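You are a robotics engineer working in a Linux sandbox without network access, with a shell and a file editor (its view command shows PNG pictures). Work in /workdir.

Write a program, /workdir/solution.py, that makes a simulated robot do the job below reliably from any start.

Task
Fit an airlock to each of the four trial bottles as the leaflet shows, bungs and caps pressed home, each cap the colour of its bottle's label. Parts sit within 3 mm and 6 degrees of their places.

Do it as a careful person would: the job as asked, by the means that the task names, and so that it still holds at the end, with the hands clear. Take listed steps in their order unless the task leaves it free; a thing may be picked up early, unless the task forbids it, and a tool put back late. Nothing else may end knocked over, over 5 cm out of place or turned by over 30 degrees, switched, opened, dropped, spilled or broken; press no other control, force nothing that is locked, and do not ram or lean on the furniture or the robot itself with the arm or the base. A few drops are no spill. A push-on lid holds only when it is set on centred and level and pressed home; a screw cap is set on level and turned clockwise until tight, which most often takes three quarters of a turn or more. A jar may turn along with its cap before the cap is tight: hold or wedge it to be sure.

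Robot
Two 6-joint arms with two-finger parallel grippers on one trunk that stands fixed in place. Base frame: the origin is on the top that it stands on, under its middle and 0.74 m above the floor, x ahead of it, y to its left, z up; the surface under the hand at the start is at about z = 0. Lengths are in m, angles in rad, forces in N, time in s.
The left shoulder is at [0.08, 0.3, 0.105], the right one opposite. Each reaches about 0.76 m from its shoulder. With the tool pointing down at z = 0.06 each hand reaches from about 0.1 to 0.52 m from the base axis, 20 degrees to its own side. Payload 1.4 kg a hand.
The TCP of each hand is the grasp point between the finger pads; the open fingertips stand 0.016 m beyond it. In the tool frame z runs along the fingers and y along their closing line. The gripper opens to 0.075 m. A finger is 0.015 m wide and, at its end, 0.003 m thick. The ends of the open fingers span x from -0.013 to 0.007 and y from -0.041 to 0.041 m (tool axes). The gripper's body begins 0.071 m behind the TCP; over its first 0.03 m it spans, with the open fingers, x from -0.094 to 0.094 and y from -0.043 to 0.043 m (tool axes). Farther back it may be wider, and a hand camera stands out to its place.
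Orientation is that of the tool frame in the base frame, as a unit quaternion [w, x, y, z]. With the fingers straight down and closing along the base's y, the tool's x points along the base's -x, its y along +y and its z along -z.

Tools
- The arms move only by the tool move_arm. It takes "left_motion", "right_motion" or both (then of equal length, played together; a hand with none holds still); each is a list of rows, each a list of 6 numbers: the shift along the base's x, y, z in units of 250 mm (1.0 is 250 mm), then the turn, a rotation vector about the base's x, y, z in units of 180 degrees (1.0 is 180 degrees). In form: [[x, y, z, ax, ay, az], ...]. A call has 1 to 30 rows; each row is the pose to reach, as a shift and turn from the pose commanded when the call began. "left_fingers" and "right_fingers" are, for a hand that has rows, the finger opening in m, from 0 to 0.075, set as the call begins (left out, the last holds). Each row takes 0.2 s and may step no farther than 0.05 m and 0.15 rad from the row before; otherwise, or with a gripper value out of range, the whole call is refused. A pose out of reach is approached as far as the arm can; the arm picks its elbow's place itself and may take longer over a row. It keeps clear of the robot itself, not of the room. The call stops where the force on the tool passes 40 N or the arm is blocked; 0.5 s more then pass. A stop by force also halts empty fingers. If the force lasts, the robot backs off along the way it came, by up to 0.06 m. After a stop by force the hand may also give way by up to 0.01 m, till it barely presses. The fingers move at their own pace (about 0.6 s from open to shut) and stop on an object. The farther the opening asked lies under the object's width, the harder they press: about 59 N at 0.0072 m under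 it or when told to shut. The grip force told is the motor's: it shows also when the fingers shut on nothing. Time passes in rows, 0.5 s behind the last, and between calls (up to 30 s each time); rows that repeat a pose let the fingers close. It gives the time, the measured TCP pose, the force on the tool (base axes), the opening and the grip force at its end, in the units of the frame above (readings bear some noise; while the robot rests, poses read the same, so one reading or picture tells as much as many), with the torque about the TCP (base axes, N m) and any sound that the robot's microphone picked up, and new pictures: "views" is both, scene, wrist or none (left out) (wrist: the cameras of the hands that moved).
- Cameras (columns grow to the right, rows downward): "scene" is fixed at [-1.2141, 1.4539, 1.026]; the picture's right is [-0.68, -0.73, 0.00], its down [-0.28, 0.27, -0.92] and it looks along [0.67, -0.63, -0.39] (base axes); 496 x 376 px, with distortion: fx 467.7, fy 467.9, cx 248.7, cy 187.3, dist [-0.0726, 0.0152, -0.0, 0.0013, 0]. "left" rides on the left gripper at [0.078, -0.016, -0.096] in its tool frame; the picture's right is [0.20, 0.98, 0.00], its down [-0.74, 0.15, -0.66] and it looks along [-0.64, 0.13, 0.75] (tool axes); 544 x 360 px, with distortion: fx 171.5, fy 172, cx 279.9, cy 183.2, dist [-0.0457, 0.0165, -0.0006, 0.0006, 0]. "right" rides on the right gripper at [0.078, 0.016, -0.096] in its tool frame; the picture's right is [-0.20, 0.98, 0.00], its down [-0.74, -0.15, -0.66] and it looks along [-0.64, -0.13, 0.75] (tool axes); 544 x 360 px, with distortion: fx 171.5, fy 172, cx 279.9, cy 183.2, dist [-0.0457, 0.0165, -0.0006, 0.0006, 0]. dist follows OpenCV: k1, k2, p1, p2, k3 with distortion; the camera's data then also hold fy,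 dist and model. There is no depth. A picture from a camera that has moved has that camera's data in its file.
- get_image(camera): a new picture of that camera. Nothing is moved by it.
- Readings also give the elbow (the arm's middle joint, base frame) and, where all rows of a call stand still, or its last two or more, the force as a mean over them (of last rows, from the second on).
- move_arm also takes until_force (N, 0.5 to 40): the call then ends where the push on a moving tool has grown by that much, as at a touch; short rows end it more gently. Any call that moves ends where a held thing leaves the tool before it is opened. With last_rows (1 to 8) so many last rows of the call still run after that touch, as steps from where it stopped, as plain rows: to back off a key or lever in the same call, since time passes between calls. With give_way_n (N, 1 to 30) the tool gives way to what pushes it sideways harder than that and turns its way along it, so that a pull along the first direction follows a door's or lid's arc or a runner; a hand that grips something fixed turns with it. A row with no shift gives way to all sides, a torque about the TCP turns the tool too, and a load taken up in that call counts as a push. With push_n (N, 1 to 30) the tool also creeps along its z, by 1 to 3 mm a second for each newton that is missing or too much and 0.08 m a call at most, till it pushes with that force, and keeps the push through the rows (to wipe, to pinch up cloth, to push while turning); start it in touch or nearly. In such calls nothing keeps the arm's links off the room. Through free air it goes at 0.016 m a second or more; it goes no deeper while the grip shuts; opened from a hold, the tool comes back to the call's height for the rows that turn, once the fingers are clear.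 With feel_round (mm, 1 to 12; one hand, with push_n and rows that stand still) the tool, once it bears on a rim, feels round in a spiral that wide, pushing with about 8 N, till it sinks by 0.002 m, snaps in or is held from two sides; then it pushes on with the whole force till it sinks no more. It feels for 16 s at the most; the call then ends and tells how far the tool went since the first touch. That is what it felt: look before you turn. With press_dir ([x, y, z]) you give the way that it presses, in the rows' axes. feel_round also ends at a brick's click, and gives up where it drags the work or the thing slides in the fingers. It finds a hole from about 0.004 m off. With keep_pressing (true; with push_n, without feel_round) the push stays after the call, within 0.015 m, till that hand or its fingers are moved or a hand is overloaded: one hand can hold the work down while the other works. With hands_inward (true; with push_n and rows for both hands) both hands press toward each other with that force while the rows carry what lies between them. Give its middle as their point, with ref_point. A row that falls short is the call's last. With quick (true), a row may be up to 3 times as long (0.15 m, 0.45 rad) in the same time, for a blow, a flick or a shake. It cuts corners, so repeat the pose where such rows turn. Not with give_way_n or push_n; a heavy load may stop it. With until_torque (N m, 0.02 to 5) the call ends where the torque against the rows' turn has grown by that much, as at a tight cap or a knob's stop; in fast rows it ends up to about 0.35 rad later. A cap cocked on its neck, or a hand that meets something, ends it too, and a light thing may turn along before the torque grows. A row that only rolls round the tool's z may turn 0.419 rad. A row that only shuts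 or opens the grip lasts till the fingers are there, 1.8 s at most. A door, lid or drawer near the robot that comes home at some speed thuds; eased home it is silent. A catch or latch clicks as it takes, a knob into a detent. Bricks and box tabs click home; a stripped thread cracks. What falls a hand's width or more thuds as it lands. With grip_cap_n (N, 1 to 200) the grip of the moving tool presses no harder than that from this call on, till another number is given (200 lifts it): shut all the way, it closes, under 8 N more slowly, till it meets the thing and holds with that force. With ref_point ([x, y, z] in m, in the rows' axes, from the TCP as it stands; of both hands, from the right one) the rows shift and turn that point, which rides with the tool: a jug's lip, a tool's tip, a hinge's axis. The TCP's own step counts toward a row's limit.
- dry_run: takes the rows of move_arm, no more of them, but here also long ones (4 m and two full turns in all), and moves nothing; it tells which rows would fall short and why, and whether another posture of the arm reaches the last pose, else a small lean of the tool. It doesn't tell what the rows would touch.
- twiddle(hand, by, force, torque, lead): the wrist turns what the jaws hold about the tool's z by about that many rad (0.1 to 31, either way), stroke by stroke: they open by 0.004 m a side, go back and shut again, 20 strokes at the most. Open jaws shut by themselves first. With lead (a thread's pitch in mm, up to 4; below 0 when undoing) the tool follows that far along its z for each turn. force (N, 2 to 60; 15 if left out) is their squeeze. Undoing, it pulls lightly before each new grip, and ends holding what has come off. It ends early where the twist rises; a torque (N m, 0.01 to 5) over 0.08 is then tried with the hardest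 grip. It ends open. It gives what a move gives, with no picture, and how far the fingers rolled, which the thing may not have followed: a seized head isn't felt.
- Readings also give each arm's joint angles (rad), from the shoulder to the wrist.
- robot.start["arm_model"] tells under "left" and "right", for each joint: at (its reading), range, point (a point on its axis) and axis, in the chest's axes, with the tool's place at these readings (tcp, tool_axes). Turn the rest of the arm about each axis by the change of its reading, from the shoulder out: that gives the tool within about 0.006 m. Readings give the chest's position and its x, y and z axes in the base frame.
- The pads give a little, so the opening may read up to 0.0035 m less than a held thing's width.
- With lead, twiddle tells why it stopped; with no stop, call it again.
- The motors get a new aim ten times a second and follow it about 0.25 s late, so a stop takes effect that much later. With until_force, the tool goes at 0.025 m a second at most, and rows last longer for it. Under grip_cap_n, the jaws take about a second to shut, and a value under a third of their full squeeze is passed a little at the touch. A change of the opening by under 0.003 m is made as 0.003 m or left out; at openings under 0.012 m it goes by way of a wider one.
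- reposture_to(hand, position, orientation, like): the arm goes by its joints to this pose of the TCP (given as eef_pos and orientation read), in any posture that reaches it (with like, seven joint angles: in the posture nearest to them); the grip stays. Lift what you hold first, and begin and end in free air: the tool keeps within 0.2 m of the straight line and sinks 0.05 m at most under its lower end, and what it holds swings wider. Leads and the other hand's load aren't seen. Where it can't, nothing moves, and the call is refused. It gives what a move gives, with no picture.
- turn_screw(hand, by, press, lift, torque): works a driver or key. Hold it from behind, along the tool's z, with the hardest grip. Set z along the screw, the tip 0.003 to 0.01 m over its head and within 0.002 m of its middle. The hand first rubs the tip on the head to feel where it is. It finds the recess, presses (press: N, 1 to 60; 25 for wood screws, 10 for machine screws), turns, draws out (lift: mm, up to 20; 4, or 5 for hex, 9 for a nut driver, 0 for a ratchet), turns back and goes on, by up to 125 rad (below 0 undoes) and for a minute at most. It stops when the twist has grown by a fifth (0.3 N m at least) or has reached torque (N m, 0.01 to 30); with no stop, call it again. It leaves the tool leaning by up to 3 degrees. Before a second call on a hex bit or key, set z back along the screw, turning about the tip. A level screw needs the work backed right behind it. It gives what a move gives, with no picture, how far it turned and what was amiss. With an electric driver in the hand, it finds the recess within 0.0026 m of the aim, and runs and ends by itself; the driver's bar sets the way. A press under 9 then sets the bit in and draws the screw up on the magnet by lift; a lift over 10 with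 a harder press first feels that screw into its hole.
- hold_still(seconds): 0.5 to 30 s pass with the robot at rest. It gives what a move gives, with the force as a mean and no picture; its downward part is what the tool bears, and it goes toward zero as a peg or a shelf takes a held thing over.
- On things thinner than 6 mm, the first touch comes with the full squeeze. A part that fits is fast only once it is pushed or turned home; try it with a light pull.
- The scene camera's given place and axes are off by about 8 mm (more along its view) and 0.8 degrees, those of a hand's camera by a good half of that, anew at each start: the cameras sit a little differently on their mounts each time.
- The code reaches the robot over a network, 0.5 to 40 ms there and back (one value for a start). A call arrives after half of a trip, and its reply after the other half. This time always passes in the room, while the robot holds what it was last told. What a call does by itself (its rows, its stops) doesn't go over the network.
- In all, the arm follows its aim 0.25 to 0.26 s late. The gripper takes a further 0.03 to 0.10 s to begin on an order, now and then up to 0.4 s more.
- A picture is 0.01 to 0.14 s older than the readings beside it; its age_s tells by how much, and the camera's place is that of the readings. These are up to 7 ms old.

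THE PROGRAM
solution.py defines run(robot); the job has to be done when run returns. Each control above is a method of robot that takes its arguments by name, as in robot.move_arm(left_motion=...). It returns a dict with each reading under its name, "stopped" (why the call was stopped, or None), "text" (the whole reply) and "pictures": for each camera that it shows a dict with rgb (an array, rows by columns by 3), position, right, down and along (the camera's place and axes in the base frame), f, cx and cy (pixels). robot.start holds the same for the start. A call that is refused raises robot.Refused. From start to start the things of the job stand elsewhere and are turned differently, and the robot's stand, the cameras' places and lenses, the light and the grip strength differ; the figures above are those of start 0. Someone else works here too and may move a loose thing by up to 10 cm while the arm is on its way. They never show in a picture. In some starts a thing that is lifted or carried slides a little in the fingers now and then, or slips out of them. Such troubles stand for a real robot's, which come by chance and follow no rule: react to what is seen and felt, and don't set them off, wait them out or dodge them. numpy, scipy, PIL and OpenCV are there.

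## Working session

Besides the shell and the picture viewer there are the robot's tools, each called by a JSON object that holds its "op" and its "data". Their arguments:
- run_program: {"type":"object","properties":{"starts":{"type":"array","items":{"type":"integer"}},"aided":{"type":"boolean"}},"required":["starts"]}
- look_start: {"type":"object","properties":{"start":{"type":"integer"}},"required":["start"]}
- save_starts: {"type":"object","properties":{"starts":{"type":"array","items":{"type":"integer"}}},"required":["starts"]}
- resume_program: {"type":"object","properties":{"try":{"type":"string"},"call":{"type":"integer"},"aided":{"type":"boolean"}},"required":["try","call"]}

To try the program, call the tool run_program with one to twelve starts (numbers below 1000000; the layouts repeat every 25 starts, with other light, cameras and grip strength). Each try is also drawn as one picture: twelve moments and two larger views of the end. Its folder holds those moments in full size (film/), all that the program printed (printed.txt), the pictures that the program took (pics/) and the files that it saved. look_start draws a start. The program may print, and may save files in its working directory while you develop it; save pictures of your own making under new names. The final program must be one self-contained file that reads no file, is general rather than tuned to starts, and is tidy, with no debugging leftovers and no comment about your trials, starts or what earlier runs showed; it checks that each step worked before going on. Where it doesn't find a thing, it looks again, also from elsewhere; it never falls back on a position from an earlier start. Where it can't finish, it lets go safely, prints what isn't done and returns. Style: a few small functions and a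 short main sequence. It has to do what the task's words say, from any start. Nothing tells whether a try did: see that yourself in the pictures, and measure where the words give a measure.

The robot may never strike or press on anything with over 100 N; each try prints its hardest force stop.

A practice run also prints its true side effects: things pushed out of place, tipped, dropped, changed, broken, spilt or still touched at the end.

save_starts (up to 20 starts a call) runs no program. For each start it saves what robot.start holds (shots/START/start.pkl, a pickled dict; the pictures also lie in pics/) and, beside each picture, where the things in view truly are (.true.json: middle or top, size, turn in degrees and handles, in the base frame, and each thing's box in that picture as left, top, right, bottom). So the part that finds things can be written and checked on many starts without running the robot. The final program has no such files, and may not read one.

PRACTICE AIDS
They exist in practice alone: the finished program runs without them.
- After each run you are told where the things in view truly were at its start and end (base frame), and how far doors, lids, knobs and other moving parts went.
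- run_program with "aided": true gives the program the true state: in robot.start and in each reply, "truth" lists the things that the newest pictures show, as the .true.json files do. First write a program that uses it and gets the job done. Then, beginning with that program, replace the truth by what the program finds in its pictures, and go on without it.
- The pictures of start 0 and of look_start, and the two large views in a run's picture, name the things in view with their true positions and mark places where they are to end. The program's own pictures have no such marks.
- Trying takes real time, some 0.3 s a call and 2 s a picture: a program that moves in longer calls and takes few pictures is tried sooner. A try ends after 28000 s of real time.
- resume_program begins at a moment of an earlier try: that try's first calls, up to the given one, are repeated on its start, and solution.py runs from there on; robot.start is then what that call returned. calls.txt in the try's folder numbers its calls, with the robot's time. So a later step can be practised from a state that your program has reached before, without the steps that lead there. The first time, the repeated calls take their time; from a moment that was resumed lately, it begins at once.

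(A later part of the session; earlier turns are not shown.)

```bash
cd /workdir && cat src/d_parts* src/e_arms*
```

```text
# ---------------------------------------------------------------------------- the parts


class Kind:
    """A kind of part, with z up as it is fitted and lengths in mm.

    sections: bottom, top and their radii. grips: heights down to which the fingers reach, with the radii there.
    seat: height of its middle over the neck as it is let go. entry: how far it goes in to get there.
    squeeze and push: the forces, in N, to hold it and to bring it home.
    """

    def __init__(self, name, sections, grips, seat, entry, squeeze, push):
        sections = np.array(sections) / 1000
        self.grips, self.seat, self.entry = np.array(grips) / 1000, seat / 1000, entry / 1000
        self.squeeze, self.push = squeeze, push
        self.name, self.shape = name, sum((cone(*s) for s in sections[1:]), cone(*sections[0]))
        rims = np.c_[sections[:, :2].ravel(), sections[:, 2:].ravel()]
        self.half_length, self.radius = rims.max(0)
        heights = np.linspace(-1, 1, int(self.half_length / 0.003) + 2) * (self.half_length - 0.002)
        radii = np.interp(heights, *rims.T)
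        self.balls, self.weight_height = np.c_[np.outer(heights, UP), radii], heights @ radii / radii.sum()
        self.balls[:, 3] = np.minimum(radii, self.half_length - np.abs(heights) + 0.006)
        self.skin = np.array([[r * np.cos(t), r * np.sin(t), h] for h, r in [*rims, *zip(heights, radii)]
                              for t in np.linspace(0, 2 * np.pi, 20, endpoint=False)])
        self.outlines = np.array([self.outline_from(angle) for angle in np.radians(np.arange(5, 180, 10))])

    def outline_from(self, angle, count=48):
        """Evenly spread points and normals of the outline, for an eye that far from z toward x."""
        eye, thing = 0.25 * np.array([np.sin(angle), 0, np.cos(angle)]), Thing(self.shape, np.eye(4))
        points, _, outward = thing.contour(eye)
        outer = ~Scene([thing]).hides(eye, eye + 2 * (points + 0.0015 * outward - eye))
        points, outward = points[outer], outward[outer]
        rays, chosen = unit(points - eye), [0]
        while len(chosen) < count:
            chosen.append(np.argmin((rays @ rays[chosen].T).max(1)))
        return points[chosen], outward[chosen]


BUNG = Kind("bung", [(-15.5, 0, 11.2, 14), (0, 15.5, 16.3, 16.3)],
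            grips=[(5, 16.3), (-8, 16.3)], seat=0, entry=15.5, squeeze=20, push=25)
BODY = Kind("body", [(-46, -20, 4, 4), (-20, -15, 7, 7), (-15, -5, 7, 17), (-5, 46, 17, 17)],
            grips=[(2, 17), (18, 17), (30, 17), (-40, 4)], seat=35.3, entry=26, squeeze=30, push=12)
CUP = Kind("cup", [(-19, 19, 11, 10.4)],
           grips=[(2, 10.6), (-12, 11)], seat=82, entry=18.5, squeeze=12, push=0)
CAP = Kind("cap", [(-7.5, 7.5, 20.3, 20.3)],
           grips=[(-5, 20.3)], seat=78, entry=11, squeeze=20, push=25)
CAP_COLOURS = ("red", "yellow", "green", "blue")
ALL_PARTS = [(BUNG, "bung"), (BODY, "body"), (CUP, "cup")] * 4 + [(CAP, colour) for colour in CAP_COLOURS]


class Part(Thing):
    def __init__(self, kind, pose, colour):
        super().__init__(kind.shape, pose, colour)
        self.kind, self.sure = kind, True


def ground_height(points, block=True):
    x, y = points[..., 0], points[..., 1]
    on_mat = (np.abs(x) < MAT_HALF[0]) & (np.abs(y) < MAT_HALF[1])
    on_block = (np.maximum(np.abs(x - BLOCK.place[0]), np.abs(y - BLOCK.place[1])) < BLOCK_HALF) & block
    return np.where(on_block, BLOCK_TOP, MAT_TOP * on_mat)


def resting(kind, poses):
    """The poses, raised or lowered until the part touches the ground. A stem stands in the block's holes."""
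    points, block = carry(poses, kind.skin), (kind is not BODY) | (poses[..., 2, 2, None] < 0.95)
    return shifted(poses, (ground_height(points, block) - points[..., 2]).max(-1)[..., None] * UP)


def toppled(kind, poses):
    """The resting poses, tilted until the part's weight sinks no farther."""
    tilts = np.pad([[0, 0]] + [[np.cos(t), np.sin(t)] for t in np.arange(8) * np.pi / 4], [(0, 0), (3, 1)])
    for angle in [0.05] * 12 + [0.025, 0.012, 0.006]:
        tries = resting(kind, nudged(poses[:, None], angle * tilts))
        heights = tries[..., 2, 3] + kind.weight_height * tries[..., 2, 2] + 0.001 * angle * length(tilts)
        poses = tries[np.arange(len(poses)), heights.argmin(1)]
    return poses


def view_weights(views, place, scene):
    """How much each view can tell about a place; the six best count."""
    weights = np.array([view.sees(place[None], scene)[0] * ramp(length(view.eye - place), 0.6, 0.15) ** 2
                        for view in views])
    return weights * (weights >= np.sort(weights)[-6:][0])


def borders(kind, poses, view, fringe):
    """Pixels just inside and just outside the outline of each pose, and which of them the view shows."""
    places, axes = poses[:, :3, 3], poses[:, :3, 2]
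    to_eye = unit(view.eye - places)
    side = unit(np.cross(axes, to_eye))
    facing = frame(places, np.stack([np.cross(side, axes), side, axes], -1))
    outlines = kind.outlines[(np.degrees(np.arccos(0.999 * dot(axes, to_eye))) // 10).astype(int)]
    inside, outside = (view.project(carry(facing, outlines[:, 0] + by * outlines[:, 1])) for by in (-fringe, fringe))
    return inside, outside, view.shows(inside) & view.shows(outside)


def match(part, poses, views, weights, fringe=0.002):
    """How well the part's colour ends within the fringe of each pose's outline: 1 at best, 0 for nothing."""
    score, seen = np.zeros(len(poses)), 0.15
    for view, weight in zip(views, weights):
        if weight > 0:
            inside, outside, shown = borders(part.kind, poses, view, fringe)
            contrast = pick_pixels(view.likeness(part.colour), inside) - pick_pixels(view.likeness(part.colour), outside)
            score = score + weight * (np.tanh(2.5 * contrast) * shown).mean(1)
            seen = seen + weight * shown.mean(1)
    return score / seen


def edge_match(part, poses, views):
    """How much of each pose's outline runs along edges, whatever lies behind the part."""
    score = 0
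    for view in views:
        inside, outside, shown = borders(part.kind, poses, view, 0.0012)
        middle, along = (inside + outside) / 2, (outside - inside) @ [[0, 0.5], [-0.5, 0]]
        across, lengthwise = (length(pick_pixels(view.image, a) - pick_pixels(view.image, b))
                              for a, b in ((inside, outside), (middle - along, middle + along)))
        clarity = np.tanh((across - lengthwise) / (EDGE_SCALE + lengthwise))
        clarity *= LIKE + (1 - LIKE) * pick_pixels(view.likeness(part.colour), inside)
        score = score + np.where(shown, clarity, HIDDEN).mean(1) / len(views)
    return score
EDGE_SCALE, LIKE, HIDDEN = 15, 0.5, 0.25


def refine(part, poses, views, scene, keep=(12, 8, 5, 4, 3, 2, 1)):
    """Give the part the resting pose, from about these groups of poses, that fits the views best."""
    weights = view_weights(views, part.place, scene)
    for count, fringe in zip(keep, (0.007, 0.005, 0.004, 0.003, 0.002, 0.002, 0.0015)):
        poses = resting(part.kind, poses)
        scores = match(part, poses.reshape(-1, 4, 4), views, weights, fringe).reshape(poses.shape[:2])
        order = np.argsort(-scores.max(1))[:count]
        leaders = toppled(part.kind, poses[order, scores.argmax(1)[order]])
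        slides = RANDOM.normal(0, fringe, (len(leaders), 40, 6)) * [0.5, 0.5, 0, 0, 0, 20]
        poses = nudged(leaders[:, None], slides * (np.arange(40) > 0)[:, None])
    part.pose = poses[0, 0]
    return scores.max()


def rough_poses(kind, near):
    """Groups of poses about a place, one group for each way that a part may lie or stand."""
    axes = [UP, -UP] + [[np.cos(t), np.sin(t), rise] for t in np.arange(16) * np.pi / 8 for rise in (0, 0.6)]
    span = np.linspace(-1, 1, 7) * (0.7 * kind.half_length + 0.005)
    return frame_along(near + np.array([[x, y, 0] for x in span for y in span]), np.array(axes)[:, None])


def colour_votes(colour, grid, views):
    """How much more the views show of the colour at each grid point than round about."""
    votes, seen = 0, 0.15
    for view in views:
        pixels = view.project(grid)
        weight = view.shows(pixels) * ramp(length(grid - view.eye), 0.6, 0.15) ** 2
        votes, seen = votes + weight * pick_pixels(view.likeness(colour), pixels), seen + weight
    return cv2.GaussianBlur(votes / seen, (0, 0), 1) - cv2.GaussianBlur(votes / seen, (0, 0), 5)


def likely_places(kind, colour, views, scene):
    """Free places on the table where the colour stands out, the likeliest first."""
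    grid = np.moveaxis(np.mgrid[-0.36:0.35:0.006, -0.62:0.54:0.006, 0:1], 0, -1)[:, :, 0]
    grid[..., 2] = ground_height(grid) + 0.014
    votes = np.max([colour_votes(colour, grid + rise * UP, views) for rise in [0] + [0.04] * (kind is BODY)], 0)
    votes *= scene.gaps(grid) > 0.004
    peaks = (votes == cv2.dilate(votes, np.ones((7, 7)))) & (votes > 0.08)
    return grid[peaks][np.argsort(-votes[peaks])]


def clashes(part, others):
    return Scene(others).gaps(carry(part.pose, part.kind.balls[1:-1, :3])).min() < 0.002 if others else False


def find_parts(wanted, views, fixtures, known):
    """As many of the wanted parts (kind, colour) as the views show besides the known ones."""
    scene, guesses, found = Scene(fixtures), [], []
    for kind, colour in dict.fromkeys(wanted):
        tries = 3 * wanted.count((kind, colour)) + (10 if kind in (BODY, CUP) else 2)
        for place in likely_places(kind, colour, views, Scene(fixtures + known))[:tries]:
            part = Part(kind, frame(place), colour)
            guesses.append((refine(part, rough_poses(kind, place), views, scene) * (1.3 if kind is BODY else 1), part))
    obstacles = [thing for thing in fixtures if thing not in (MAT, BLOCK)] + known
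    for score, part in sorted(guesses, key=lambda guess: -guess[0]):
        sort = (part.kind, part.colour)
        if score > 0.33 and sum(p.colour == part.colour for p in found) < wanted.count(sort) \
                and not clashes(part, obstacles + found):
            found.append(part)
    return found


def snap_to_edges(part, view, others):
    """Slide a resting part onto its edges in a view."""
    start, trust = part.pose, np.diag(np.array([0.003, 0.003, 0.0002, 0.01, 0.01, 0.1]) ** -2)
    for reach in (4, 3, 2, 2):
        weight, pull = softened(*edge_evidence(view, [part], Scene(others + [part]), reach, part.place), PLAY / 2)
        part.pose = nudged(part.pose, np.linalg.solve(weight + trust, pull + trust @ step_between(part.pose, start)))


def turn_closed_end_up(part, views, scene):
    """Let a cup's z point to its closed end. The open end looks dark."""
    evidence = 0.05 * part.axis[2]
    for view, end in itertools.product(views, (1, -1)):
        face = part.place + end * (part.kind.half_length + 0.001) * part.axis
        weight = ramp(end * unit(view.eye - face) @ part.axis, 0.15, 0.6) * view_weights([view], face, scene)[0]
        shade = pick_pixels(view.image, view.project(face[None]))[0, 0, 1] / view.table_colour[1]
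        evidence += end * weight * np.clip(np.log(shade / 0.5 + 1e-6), -0.5, 0.5)
    part.pose = frame_along(part.place, part.axis * (1 if evidence >= 0 else -1))
    return abs(evidence)


def read_labels(views, scene):
    """The colours of the bottles' labels, in the order of NECKS."""
    around = np.array([[0.036 * np.cos(t), 0.036 * np.sin(t), -depth]
                       for t in np.arange(0, 2 * np.pi, 0.15) for depth in np.arange(0.05, 0.12, 0.004)])
    shares = np.zeros((len(NECKS), len(CAP_COLOURS)))
    for (i, neck), view in itertools.product(enumerate(NECKS), views):
        seen = view.sees(neck + around, scene) & (dot(unit(view.eye - neck - around), around * [1, 1, 0]) > 0.018)
        shares[i] += [pick_pixels(view.likeness(c), view.project(neck + around))[0] @ seen for c in CAP_COLOURS]
    shares = (shares + 1) / (shares + 1).sum(0)
    order = max(itertools.permutations(range(len(NECKS))), key=lambda order: shares[range(len(NECKS)), order].sum())
    return [CAP_COLOURS[i] for i in order], shares[range(len(NECKS)), order].min()
# ---------------------------------------------------------------------------- the arms

WIDE_OPEN = 0.075
FINGER = np.array([[7, 0, 11], [-6, 0, 11], [7, 3, 11], [-6, 3, 11], [7, 0, -80], [7, 28, -62], [7, 28, -82],
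                   [-58, 0, -40], [-90, 0, -60], [-90, 28, -80]]) / 1000
PALM = np.array([[x, y, z] for x in (-94, 7) for y in (-46, 46) for z in (-66, -140)]) / 1000

# Balls (x, y, z, radius) that cover a finger, the rest of the hand, and the upper arm, forearm and wrist.
FINGER_BALLS = np.array([[4, 1, 11, 3], [-4, 1, 11, 3], [2, 3, 2, 5], [-9, 3, 1, 5], [0, 6, -11, 7], [-17, 6, -12, 7],
                         [-3, 9, -26, 11], [-28, 8, -27, 11], [-8, 14, -48, 17], [-44, 14, -52, 18],
                         [-76, 14, -69, 20], [-8, 14, -72, 18]]) / 1000
HAND_BALLS = np.array([[-18, 24, -82, 27], [-18, -24, -82, 27], [-68, 24, -82, 29], [-68, -24, -82, 29],
                       [-44, 0, -120, 37], [-44, 0, -166, 38], [5, 0, -124, 11], [30, 0, -121, 12],
                       [55, 0, -118, 17]]) / 1000
LINK_BALLS = {1: np.array([[0, 0, 190, 45], [0, 0, 264, 58]]) / 1000,
              2: np.array([[-50, 0, 50, 50], [-60, 0, 100, 40], [-60, 0, 150, 40], [-60, 0, 200, 40]]) / 1000,
              3: np.array([[0, 0, 0, 47], [-66, 0, 74, 44], [-40, 0, 30, 38]]) / 1000}
CAMERA_BALL = np.array([0, 0, -0.018, 0.021])
STIFFNESS = np.array([70, 70, 70, 9, 9, 9])     # of the joints, in N m per rad


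class Trouble(Exception):
    """A step did not go as planned, near this place."""

    def __init__(self, what, place=BLOCK.place):
        super().__init__(what)
        self.place = place * [1, 1, 0] + 0.045 * UP


def eased(count):
    share = np.arange(1, count + 1) / count
    return share * share * (3 - 2 * share)


class Arm:
    """One arm: its readings, what it holds, and its moves, all in true poses in the board's frame."""

    def __init__(self, robot, side):
        self.robot, self.side, self.table_colour = robot, side, None
        self.load, self.grip, self.radius, self.heard = None, None, 0, ""
        self.foot = np.array([*robot.start["arm_model"][side]["point"][0][:2], 0])
        self.take(robot.start)
        self.aim = self.reading
        picture = robot.start["pictures"][side]
        axes = Rotation.from_matrix(np.transpose([picture[k] for k in ("right", "down", "along")])).as_matrix()
        self.model = Calibration(frame(self.foot), inverse(self.reading) @ frame(picture["position"] - self.foot, axes))

    def take(self, reply):
        rotation = Rotation.from_quat(np.roll(reply[self.side + "_orientation"], -1)).as_matrix()
        self.reading = frame(np.array(reply[self.side + "_eef_pos"]) - self.foot, rotation)
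        self.joints, self.opening = joints_for(self.reading), reply[self.side + "_gripper_width"]

    @property
    def tool(self):
        return self.model.tool(self.joints)

    def send(self, aims, fingers=None, **options):
        """Play aims, given as the arm would read them. Returns why it stopped, if it did."""
        if fingers is not None:
            options[self.side + "_fingers"] = float(np.clip(fingers, 0, WIDE_OPEN))
        for first in range(0, len(aims), 30):
            rows = step_between(self.aim, np.array(aims[first:first + 30])) / np.repeat([0.25, np.pi], 3)
            try:
                reply = self.robot.move_arm(**{self.side + "_motion": rows.tolist()}, **options)
            except self.robot.Refused as refusal:
                return str(refusal)
            self.take(reply)
            self.aim, self.heard = aims[first:first + 30][-1], self.heard + str(reply.get("heard", ""))
            if reply["stopped"]:
                self.aim = self.reading
                return reply["stopped"]
            if self.load and fingers is None and not self.holds():
                return f"the {self.load.kind.name} has slipped"

    def swing(self, joints, **options):
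        """Go straight in joint space."""
        start = joints_for(self.aim)
        samples = tool_at(start + np.linspace(0, 1, 21)[:, None] * (joints - start))
        steps = step_between(samples[:-1], samples[1:])
        count = int(30 * max(length(steps[:, :3]).max() / 0.04, length(steps[:, 3:]).max() / 0.13)) + 1
        aims = tool_at(start + np.append(eased(count), 1)[:, None] * (joints - start))
        stopped = self.send(aims, **options)
        miss = step_between(self.aim, self.reading)
        self.aim = nudged(self.aim, 0.5 * miss)
        if stopped or length(miss[:3]) > 0.02 or length(miss[3:]) > 0.1:
            self.aim = self.reading
            raise Trouble(f"the {self.side} arm was held up ({stopped or 'it fell short'})")

    def move(self, aims, **options):
        stopped = self.send(aims, **options)
        if stopped:
            raise Trouble(f"the {self.side} arm was held up ({stopped})")

    def step_to(self, tool):
        step = step_between(self.reading, tool_at(np.nan_to_num(self.model.joints(tool), nan=0)))
        if joint_slack(self.model.joints(tool)) < -0.03:
            raise Trouble(f"the {self.side} arm cannot reach that far")
        return step

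    def glide(self, tool, pace=0.012):
        """Go straight to a pose nearby, making up for what the arm misses its aim by at present."""
        step = self.step_to(tool)
        count = int(1.5 * max(length(step[:3]) / pace, length(step[3:]) / 0.1)) + 1
        self.move(nudged(self.aim, np.append(eased(count), 1)[:, None] * step))

    def settle(self, tool, point=np.zeros(3), tolerance=0.0005):
        """Bring a point of the hand right over its place. Friction repeats itself if the hand comes from above."""
        for attempt in range(5):
            miss = carry(tool, point[None])[0] - carry(self.tool, point[None])[0]
            if attempt and length(miss[:2]) < tolerance and abs(miss[2]) < 0.0015:
                return
            aim = nudged(self.aim, self.step_to(tool) * (0.8 if attempt else 1))
            self.move(shifted(aim, np.array([[0.005], [0.005], [0.0025], [0], [0]]) * UP))

    def bent(self, joints, point, force):
        """The aim that makes the soft joints, at these angles, press the point straight down."""
        links = self.model.links(joints)[..., :6, :, :]
        axes = (links[..., :3, :3] @ AXES[..., None])[..., 0]
        return joints - force * np.cross(axes, point[..., None, :] - links[..., :3, 3])[..., 2] / STIFFNESS

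    def press(self, joints, point, force):
        start, end = joints_for(self.aim), self.bent(joints, point, force)
        count = int(np.abs(end - start).max() / 0.03) + 2
        self.move(tool_at(start + np.append(eased(count), 1)[:, None] * (end - start)))

    def set_fingers(self, opening, **options):
        self.send([self.aim] * 2, opening, **options)

    def grab(self, part, radius):
        """Close the fingers on a part where it has this radius."""
        self.load, self.grip, self.radius = part, inverse(self.tool) @ part.pose, radius
        self.grip[1, 3] = 0
        self.move([self.aim] * 7, fingers=0, grip_cap_n=part.kind.squeeze)
        if not self.holds():
            raise Trouble(f"the fingers did not get the {part.kind.name}")

    def holds(self):
        return -0.009 < self.opening - 2 * self.radius < 0.004 and self.opening > 0.003

    def tool_joints(self, pose):
        """The joint angles that bring the held part to a pose."""
        return self.model.joints(pose @ inverse(self.grip))

    def look(self):
        picture = self.robot.get_image(camera=self.side)["pictures"][self.side]
        view = View(picture, self.joints, self.model.camera(self.joints), self.table_colour)
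        self.blank_out(view)
        return view

    def blank_out(self, view):
        """Mark what this hand covers in a view."""
        for corners in (PALM, *((FINGER + [0, self.opening / 2, 0]) * [1, side, 1] for side in (1, -1))):
            hull = cv2.convexHull(view.project(carry(self.tool, corners)).round().astype(np.int32))
            cv2.fillConvexPoly(view.free, hull, 0)
            cv2.polylines(view.free, [hull], True, 0, 4)

    def held(self):
        """The part in the fingers, if any, at its present pose."""
        if self.load:
            self.load.pose = self.tool @ self.grip
        return [self.load] if self.load else []

    def load_balls(self):
        if self.load:
            balls = self.load.kind.balls
            return np.c_[carry(self.grip, balls[:, :3]), balls[:, 3]]

    def balls(self, joints, opening, load=None):
        """Centres and radii of balls that cover the arm, and the load (balls in the tool's frame)."""
        finger = FINGER_BALLS + [0, opening / 2, 0, 0]
        camera = np.append(carry(self.model.mount, CAMERA_BALL[None, :3]), CAMERA_BALL[3])
        hand = np.vstack([finger, finger * [1, -1, 1, 1], HAND_BALLS, camera] + ([] if load is None else [load]))
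        links, groups = self.model.links(joints), {**LINK_BALLS, 6: hand}
        centres = np.concatenate([carry(links[..., i, :, :], group[:, :3]) for i, group in groups.items()], -2)
        return centres, np.concatenate([group[:, 3] for group in groups.values()])

    def clearance(self, joints, scene, opening, load=None):
        return scene.gaps(*self.balls(joints, opening, load)).min(-1)

    def as_thing(self):
        centres, radii = self.balls(self.joints, self.opening)
        return Thing(Shape(np.c_[centres, np.outer(radii, [1, 1, 0.85]), np.ones(len(radii))], []), np.eye(4))


def joint_slack(joints):
    """How far the joints are from their nearest limit; negative for a pose out of reach."""
    return np.nan_to_num(np.minimum(joints - JOINT_LOW, JOINT_HIGH - joints).min(-1), nan=-1)
```

```bash
cd /workdir && cat src/f_routes* src/g_survey* src/h_grasps* src/i_bench*
```

```text
# ---------------------------------------------------------------------------- routes


def free_lines(arm, starts, ends, scene, opening, load, margins):
    """Which straight lines in joint space keep their distance; it may be less at their two ends."""
    starts, ends = np.broadcast_arrays(starts, ends)
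    span = np.abs(ends - starts) @ [0.45, 0.45, 0.35, 0.25, 0.18, 0.12]
    share = np.linspace(0, 1, int(span.max() / 0.025) + 3)
    along = span[:, None] * share
    needed = np.minimum(margins[0] + 0.08 * along, margins[1] + 0.08 * (span[:, None] - along)).clip(None, 0.018)
    joints = starts[:, None] + share[:, None] * (ends - starts)[:, None]
    return (arm.clearance(joints, scene, opening, load) >= needed).all(1)


def route(arm, goal, scene, opening, load=None):
    """Joint angles to pass on the way to the goal, found among random stops in between."""
    start = arm.joints
    first, last = arm.clearance(np.array([start, goal]), scene, opening, load) - 0.002
    if free_lines(arm, start[None], goal, scene, opening, load, (first, last))[0]:
        return [goal]
    for spread in (0.2, 0.35, 0.6):
        stops = start + RANDOM.uniform(0, 1, (300, 1)) * (goal - start) + RANDOM.normal(0, spread, (300, 6))
        stops = stops.clip(JOINT_LOW + 0.12, JOINT_HIGH - 0.12)
        stops = stops[(arm.clearance(stops, scene, opening, load) > 0.025) & (stops[:, 2] > 0.6)]
        stops = stops[np.argsort(length(stops - start) + length(stops - goal))[:60]]
        if not len(stops):
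            continue
        early = free_lines(arm, start, stops, scene, opening, load, (first, 1))
        late = free_lines(arm, stops, goal, scene, opening, load, (1, last))
        if (early & late).any():
            return [stops[np.argmax(early & late)], goal]
        for stop in stops[early][:8] if late.any() else []:
            joined = free_lines(arm, stop, stops[late][:12], scene, opening, load, (1, 1))
            if joined.any():
                return [stop, stops[late][np.argmax(joined)], goal]
    raise Trouble(f"no free way for the {arm.side} arm")
# ---------------------------------------------------------------------------- the first look round

# Poses of the left hand (x, y, z in the base frame, yaw and pitch in degrees); the right hand mirrors them.
SURVEY = [(0.46, 0.36, 0.19, 20, 20), (0.37, 0.40, 0.16, 120, -20), (0.44, 0.17, 0.19, 100, -25),
          (0.39, 0.18, 0.19, -40, 40), (0.35, 0.32, 0.16, -110, -30), (0.32, 0.39, 0.15, -80, -30),
          (0.16, 0.14, 0.20, -80, 35), (0.17, 0.15, 0.18, -10, 20), (0.25, 0.30, 0.17, -30, 15),
          (0.18, 0.43, 0.15, 20, 10)]
REST = (0.22, 0.42, 0.27, 25, 40)
UNSEEN = [Thing(box(1, 1, -0.2, 0.1) + box(0.07, 0.23, 0, 0.15, x=0.27) + box(0.2, 1, 0, 1, x=0.78), np.eye(4))]


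def posture(arm, pose):
    x, y, z, yaw, pitch = np.array(pose) * ([1, -1, 1, -1, 1] if arm.side == "right" else 1)
    return joints_for(frame([x, y, z] - arm.foot, hand_rotation(*np.radians([yaw, pitch]))))


def look_round(arm):
    """Pictures from all survey poses, on ways that are safe wherever the board lies."""
    scene, views = Scene(UNSEEN), []
    arm.swing(joints_for(frame(arm.reading[:3, 3] + 0.05 * UP, turn([0, -0.15, 0]) @ arm.reading[:3, :3])),
              fingers=WIDE_OPEN)
    for pose in [*SURVEY, REST]:
        for joints in route(arm, posture(arm, pose), scene, WIDE_OPEN):
            arm.swing(joints)
        views.append(arm.look())
    return views
# ---------------------------------------------------------------------------- choosing grasps

YAWS = np.radians(np.arange(-180, 180, 10))
PITCHES = np.radians([*range(-140, -60, 10), *range(-60, 60, 5), *range(60, 141, 10)])
LIFT, ROOM = 0.04, 0.006
FINGERTIP = np.array([[0.007, 0, 0.013], [-0.006, 0, 0.013]])


def grasps(kind):
    """Tool poses in the part's frame, by grip, hold and yaw about its axis, and how good each hold is."""
    pitch, depth = (a.ravel() for a in np.meshgrid(PITCHES, [0.003, 0.007, 0.01]))
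    pinch = np.c_[np.full_like(depth, -0.001), 0 * depth, depth]
    down = np.c_[np.sin(pitch), 0 * pitch, np.cos(pitch)]
    height = kind.grips[:, :1] + dot(FINGERTIP[:, None] - pinch, down).max(0)
    poses = frame(height[..., None, None] * UP, hand_rotation(YAWS, pitch[:, None])) @ frame(-pinch)[:, None]
    liking = (1 - (depth / 0.014) ** 3) * (1 - 0.2 * np.abs(np.abs(pitch) - 0.5))
    return poses, liking * 0.85 ** np.arange(len(kind.grips))[:, None]


def comfort(arm, tools, radius, scene, force=0):
    """From 0 to 1: how far the arm is from its limits and from other things, at each pose and above it."""
    joints = arm.model.joints(shifted(tools[..., None, :, :], np.linspace(0, LIFT, 3)[:, None] * UP))
    ease = ramp(joint_slack(joints).min(-1), 0.03, 0.2) * ramp(np.abs(tools[..., 2, 1]), 0.8, 0)
    able = ease > 0
    if able.any():
        pressing = arm.bent(joints[able, 0], tools[able, :3, 3], force)
        centres, radii = arm.balls(joints[able], 2 * (radius + ROOM))
        gaps = scene.gaps(centres, radii)
        room = ramp((gaps / np.clip(0.5 * radii, 0.002, 0.012)).min((1, 2)), 0.2, 1.2) * (0.7 + 10 * gaps.mean((1, 2)))
        ease[able] *= room * ramp(joint_slack(pressing), -0.15, 0.05)
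    return ease


class Stop:
    """A pose for a part, with the comfort of each arm's grasps there."""

    def __init__(self, bench, part, pose, force=0):
        self.part, self.pose, (self.grasps, self.liking) = part, pose, grasps(part.kind)
        scene = Scene(bench.things(without=part))
        self.ease = np.array([[comfort(arm, tools, radius, scene, force)
                               for tools, radius in zip(pose @ self.grasps, part.kind.grips[:, 1])]
                              for arm in bench.arms])


class Move:
    """The best way for either arm to bring a part from one stop to another."""

    def __init__(self, bench, start, end):
        merits = np.sqrt(start.ease.max(-1) * end.ease.max(-1)) * start.liking
        side, grip, hold = np.unravel_index(merits.argmax(), merits.shape)
        self.merit, self.arm, self.part, self.goal = merits.max(), bench.arms[side], start.part, end.pose
        self.grasp = start.grasps[grip, hold, start.ease[side, grip, hold].argmax()]
        self.radius = start.part.kind.grips[grip, 1]


def best_of(moves):
    return max(moves, key=lambda move: move.merit)


def spare_poses(bench, part):
    """Ways to lay the part down, or to stand it up, at a few roomy and level spots near it."""
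    spots = np.mgrid[-0.25:0.13:0.015, -0.48:0.46:0.015, 0:1].reshape(3, -1).T
    spots[:, 2], level = ground_height(spots), turn(YAWS[::4, None] * UP)[:, 0]
    spots = spots[np.ptp(ground_height(spots[:, None] + (part.kind.half_length + 0.015) * level), axis=1) == 0]
    scene, chosen = Scene([thing for thing in bench.things(without=part) if thing not in (MAT, TABLE)]), []
    merit = 2 * scene.gaps(spots, part.kind.half_length + 0.02) + scene.gaps(spots + 0.09 * UP, 0.06)
    merit -= 0.05 * length(spots - part.place)
    for _ in range(3):
        chosen.append(spots[merit.argmax()])
        merit[length(spots - chosen[-1]) < 0.1] = -1
    axes = np.vstack([level] * (part.kind is not CAP) + [UP] * (part.kind is not BODY))
    return resting(part.kind, frame_along(np.array(chosen)[:, None], axes).reshape(-1, 4, 4))


def detour(bench, part, end=None):
    """The best move to a spare pose, such that the part can go on from there to the end."""
    start, moves = Stop(bench, part, part.pose), []
    for stop in (Stop(bench, part, pose) for pose in spare_poses(bench, part)):
        moves.append(Move(bench, start, stop))
        moves[-1].merit *= 0.05 + 0.7 * (Move(bench, stop, end).merit if end else 0)
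    return best_of(moves)


def plan(bench, parts, goal):
    """Move one of the parts to the goal; failing that, to where it is easier to take, or clear its neighbour."""
    end = Stop(bench, parts[0], goal, parts[0].kind.push)
    move = best_of(Move(bench, Stop(bench, part, part.pose), end) for part in parts)
    if move.merit < 0.35:
        move = best_of([move] + [detour(bench, part, end) for part in parts])
    if move.merit < 0.02:
        near = [part for part in bench.loose if 0 < length(part.place - move.part.place) < 0.07]
        move = best_of([move] + [detour(bench, part) for part in near])
    if not move.merit:
        raise Trouble("neither hand can get at the part")
    return move
# ---------------------------------------------------------------------------- the bench

SEARCH_PLACES = [np.array([x, y, 0.02]) for x in (-0.19, 0.08) for y in (-0.42, -0.26, -0.09, 0.09, 0.26, 0.42)]


class Bench:
    """What is known of the arms, the furniture and the parts."""

    def __init__(self, robot):
        self.arms = [Arm(robot, "left"), Arm(robot, "right")]
        self.fixtures, self.loose, self.fitted, self.not_there = list(FURNITURE), [], [], []

    def survey(self):
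        """Calibrate both arms and find the parts. Returns the colours of the labels."""
        views = [view for arm in self.arms for view in self.take_bearings(arm)]
        self.fixtures.append(find_leaflet(views, Scene(FURNITURE)))
        for _ in range(2):
            self.find_missing(views)
        return read_labels(views, Scene(FURNITURE))[0]

    def take_bearings(self, arm):
        views, scene = look_round(arm), Scene(FURNITURE)
        arm.model.find_board(views)
        arm.model.fit(views, [MAT, RACK, BLOCK], scene, [28, 22, 16, 12], keep=False)
        arm.model.fit(views, LANDMARKS, scene, [9, 6, 4, 3, 2, 2])
        arm.table_colour = table_colour(views, scene)
        for view in views:
            view.table_colour = arm.table_colour
        foot = arm.model.foot[:3, 3] * [1, 1, 0]
        self.fixtures.append(Thing(cone(0, 0.15, 0.055) + box(0.045, 0.105, 0, 0.025), frame(foot)))
        self.fixtures.append(Thing(cone(0, 0.9, 0.04), frame(foot - arm.foot)))
        return views

    def other(self, arm):
        return self.arms[arm is self.arms[0]]

    def things(self, arm=None, without=None):
        """All that stands on the table and, if an arm is given, the other arm."""
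        parts = [part for part in self.loose + self.fitted if part is not without]
        return self.fixtures + parts + ([self.other(arm).as_thing()] if arm else [])

    def landmarks(self):
        return LANDMARKS + [part for part in self.fitted if part.kind is BUNG]

    def missing(self):
        wanted = list(ALL_PARTS)
        for part in self.loose + self.fitted + [arm.load for arm in self.arms if arm.load]:
            wanted.remove((part.kind, part.colour))
        return wanted

    def find_missing(self, views):
        found = find_parts(self.missing(), views, self.fixtures, self.loose + self.fitted + self.not_there)
        for part in found:
            part.sure = part.kind is not CUP or turn_closed_end_up(part, views, Scene(self.things())) > 0.6
        self.loose += found

    def search(self, near):
        """Look over the table, from a place outward, until no part is missing."""
        views = []
        for place in [near] + sorted(SEARCH_PLACES, key=lambda place: length(place - near)):
            if not self.missing():
                return
            views += self.look_at(place, UP, 0.22)
            if len(views) > 1:
                self.find_missing(views)
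        self.not_there = []

    def go(self, arm, joints):
        """Bring the arm to these joint angles, after the other arm has made way if it must."""
        other, load = self.other(arm), arm.load_balls()
        line = np.linspace(arm.joints, joints, 12)[1:]
        if arm.clearance(line, Scene([other.as_thing()]), arm.opening, load).min() < 0.015 and not other.load:
            self.travel(other, posture(other, REST))
        self.travel(arm, joints)

    def travel(self, arm, joints):
        if np.abs(joints - arm.joints).max() > 0.02:
            for stop in route(arm, joints, Scene(self.things(arm)), arm.opening, arm.load_balls()):
                arm.swing(stop)

    def back_off(self, arm):
        """Draw the hand out straight: upward with a load, else on the line that gets it clear soonest."""
        tool, share = arm.tool, np.linspace(0, 1, 5)[:, None]
        ways = np.vstack([UP] if arm.load else [share * UP - (1 - share) * tool[:3, 2], tool[:3, 0], tool[:3, 0] + UP])
        lines = shifted(tool, unit(ways)[:, None] * np.arange(0.005, 0.08, 0.005)[:, None])
        joints = arm.model.joints(lines)
        room = arm.clearance(np.nan_to_num(joints), Scene(self.things(arm)), arm.opening, arm.load_balls())
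        room = np.where(joint_slack(joints) > 0.02, room.clip(None, 0.014), -0.02)
        best = np.argmax(room.sum(1) + 10 * room[:, :8].min(1))
        arm.glide(lines[best, room[best].argmax()])

    def look(self, arm):
        view = arm.look()
        held = [part for each in self.arms for part in each.held()]
        arm.model.fit([view], self.landmarks(), Scene(self.things(arm) + held), [4, 3, 2, 2])
        return view

    def viewpoint(self, arm, place, axis, distance):
        """A merit and joint angles for a clear view of a place, slanting down and about along the axis."""
        ways, rolls = unit(RANDOM.normal(0, 1, (8000, 3)) + UP), RANDOM.uniform(-np.pi, np.pi, (8000, 1))
        cameras = frame_along(place + ways * distance * RANDOM.uniform(0.9, 1.7, (8000, 1)), -ways)
        cameras[:, :3, :3] @= turn(rolls * UP) @ turn([-0.45, 0, 0])
        joints = np.vstack([arm.joints, arm.model.joints(cameras @ inverse(arm.model.mount))])
        joints = joints[joint_slack(joints) > 0.12]
        cameras = arm.model.camera(joints)
        sight, travel = cameras[:, :3, 3] - place, length(joints - arm.joints)
        merit = (ramp(dot(unit(sight), cameras[:, :3, :3] @ [0, 0.435, -0.9]), 0.85, 0.93)
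                 * ramp(np.abs(unit(sight) @ axis), 0.1, 0.75) * ramp(np.abs(unit(sight)[:, 2] - 0.6), 0.6, 0.15)
                 * ramp(np.abs(length(sight) - distance), 0.35, 0.02) * ramp(travel, 12, 0))
        best, other = np.argsort(-merit)[:400], self.other(arm).as_thing()
        scene = Scene(self.things(arm) + [Thing(other.shape, frame(-LIFT * UP))])
        merit = merit[best] * ramp(arm.clearance(joints[best], scene, arm.opening), 0.02, 0.03)
        merit *= ~Scene(self.things(arm)).hides(place, cameras[best, :3, 3])
        return merit.max(), joints[best[merit.argmax()]]

    def look_at(self, place, axis, distance):
        """A picture of a place by the empty hand that sees it best, if one can."""
        for arm in sorted(self.arms, key=lambda arm: length(arm.model.foot[:3, 3] - place)):
            merit, joints = self.viewpoint(arm, place, axis, distance)
            if merit > 0.05 and not arm.load:
                self.travel(arm, joints)
                return [self.look(arm)]
        return []
```

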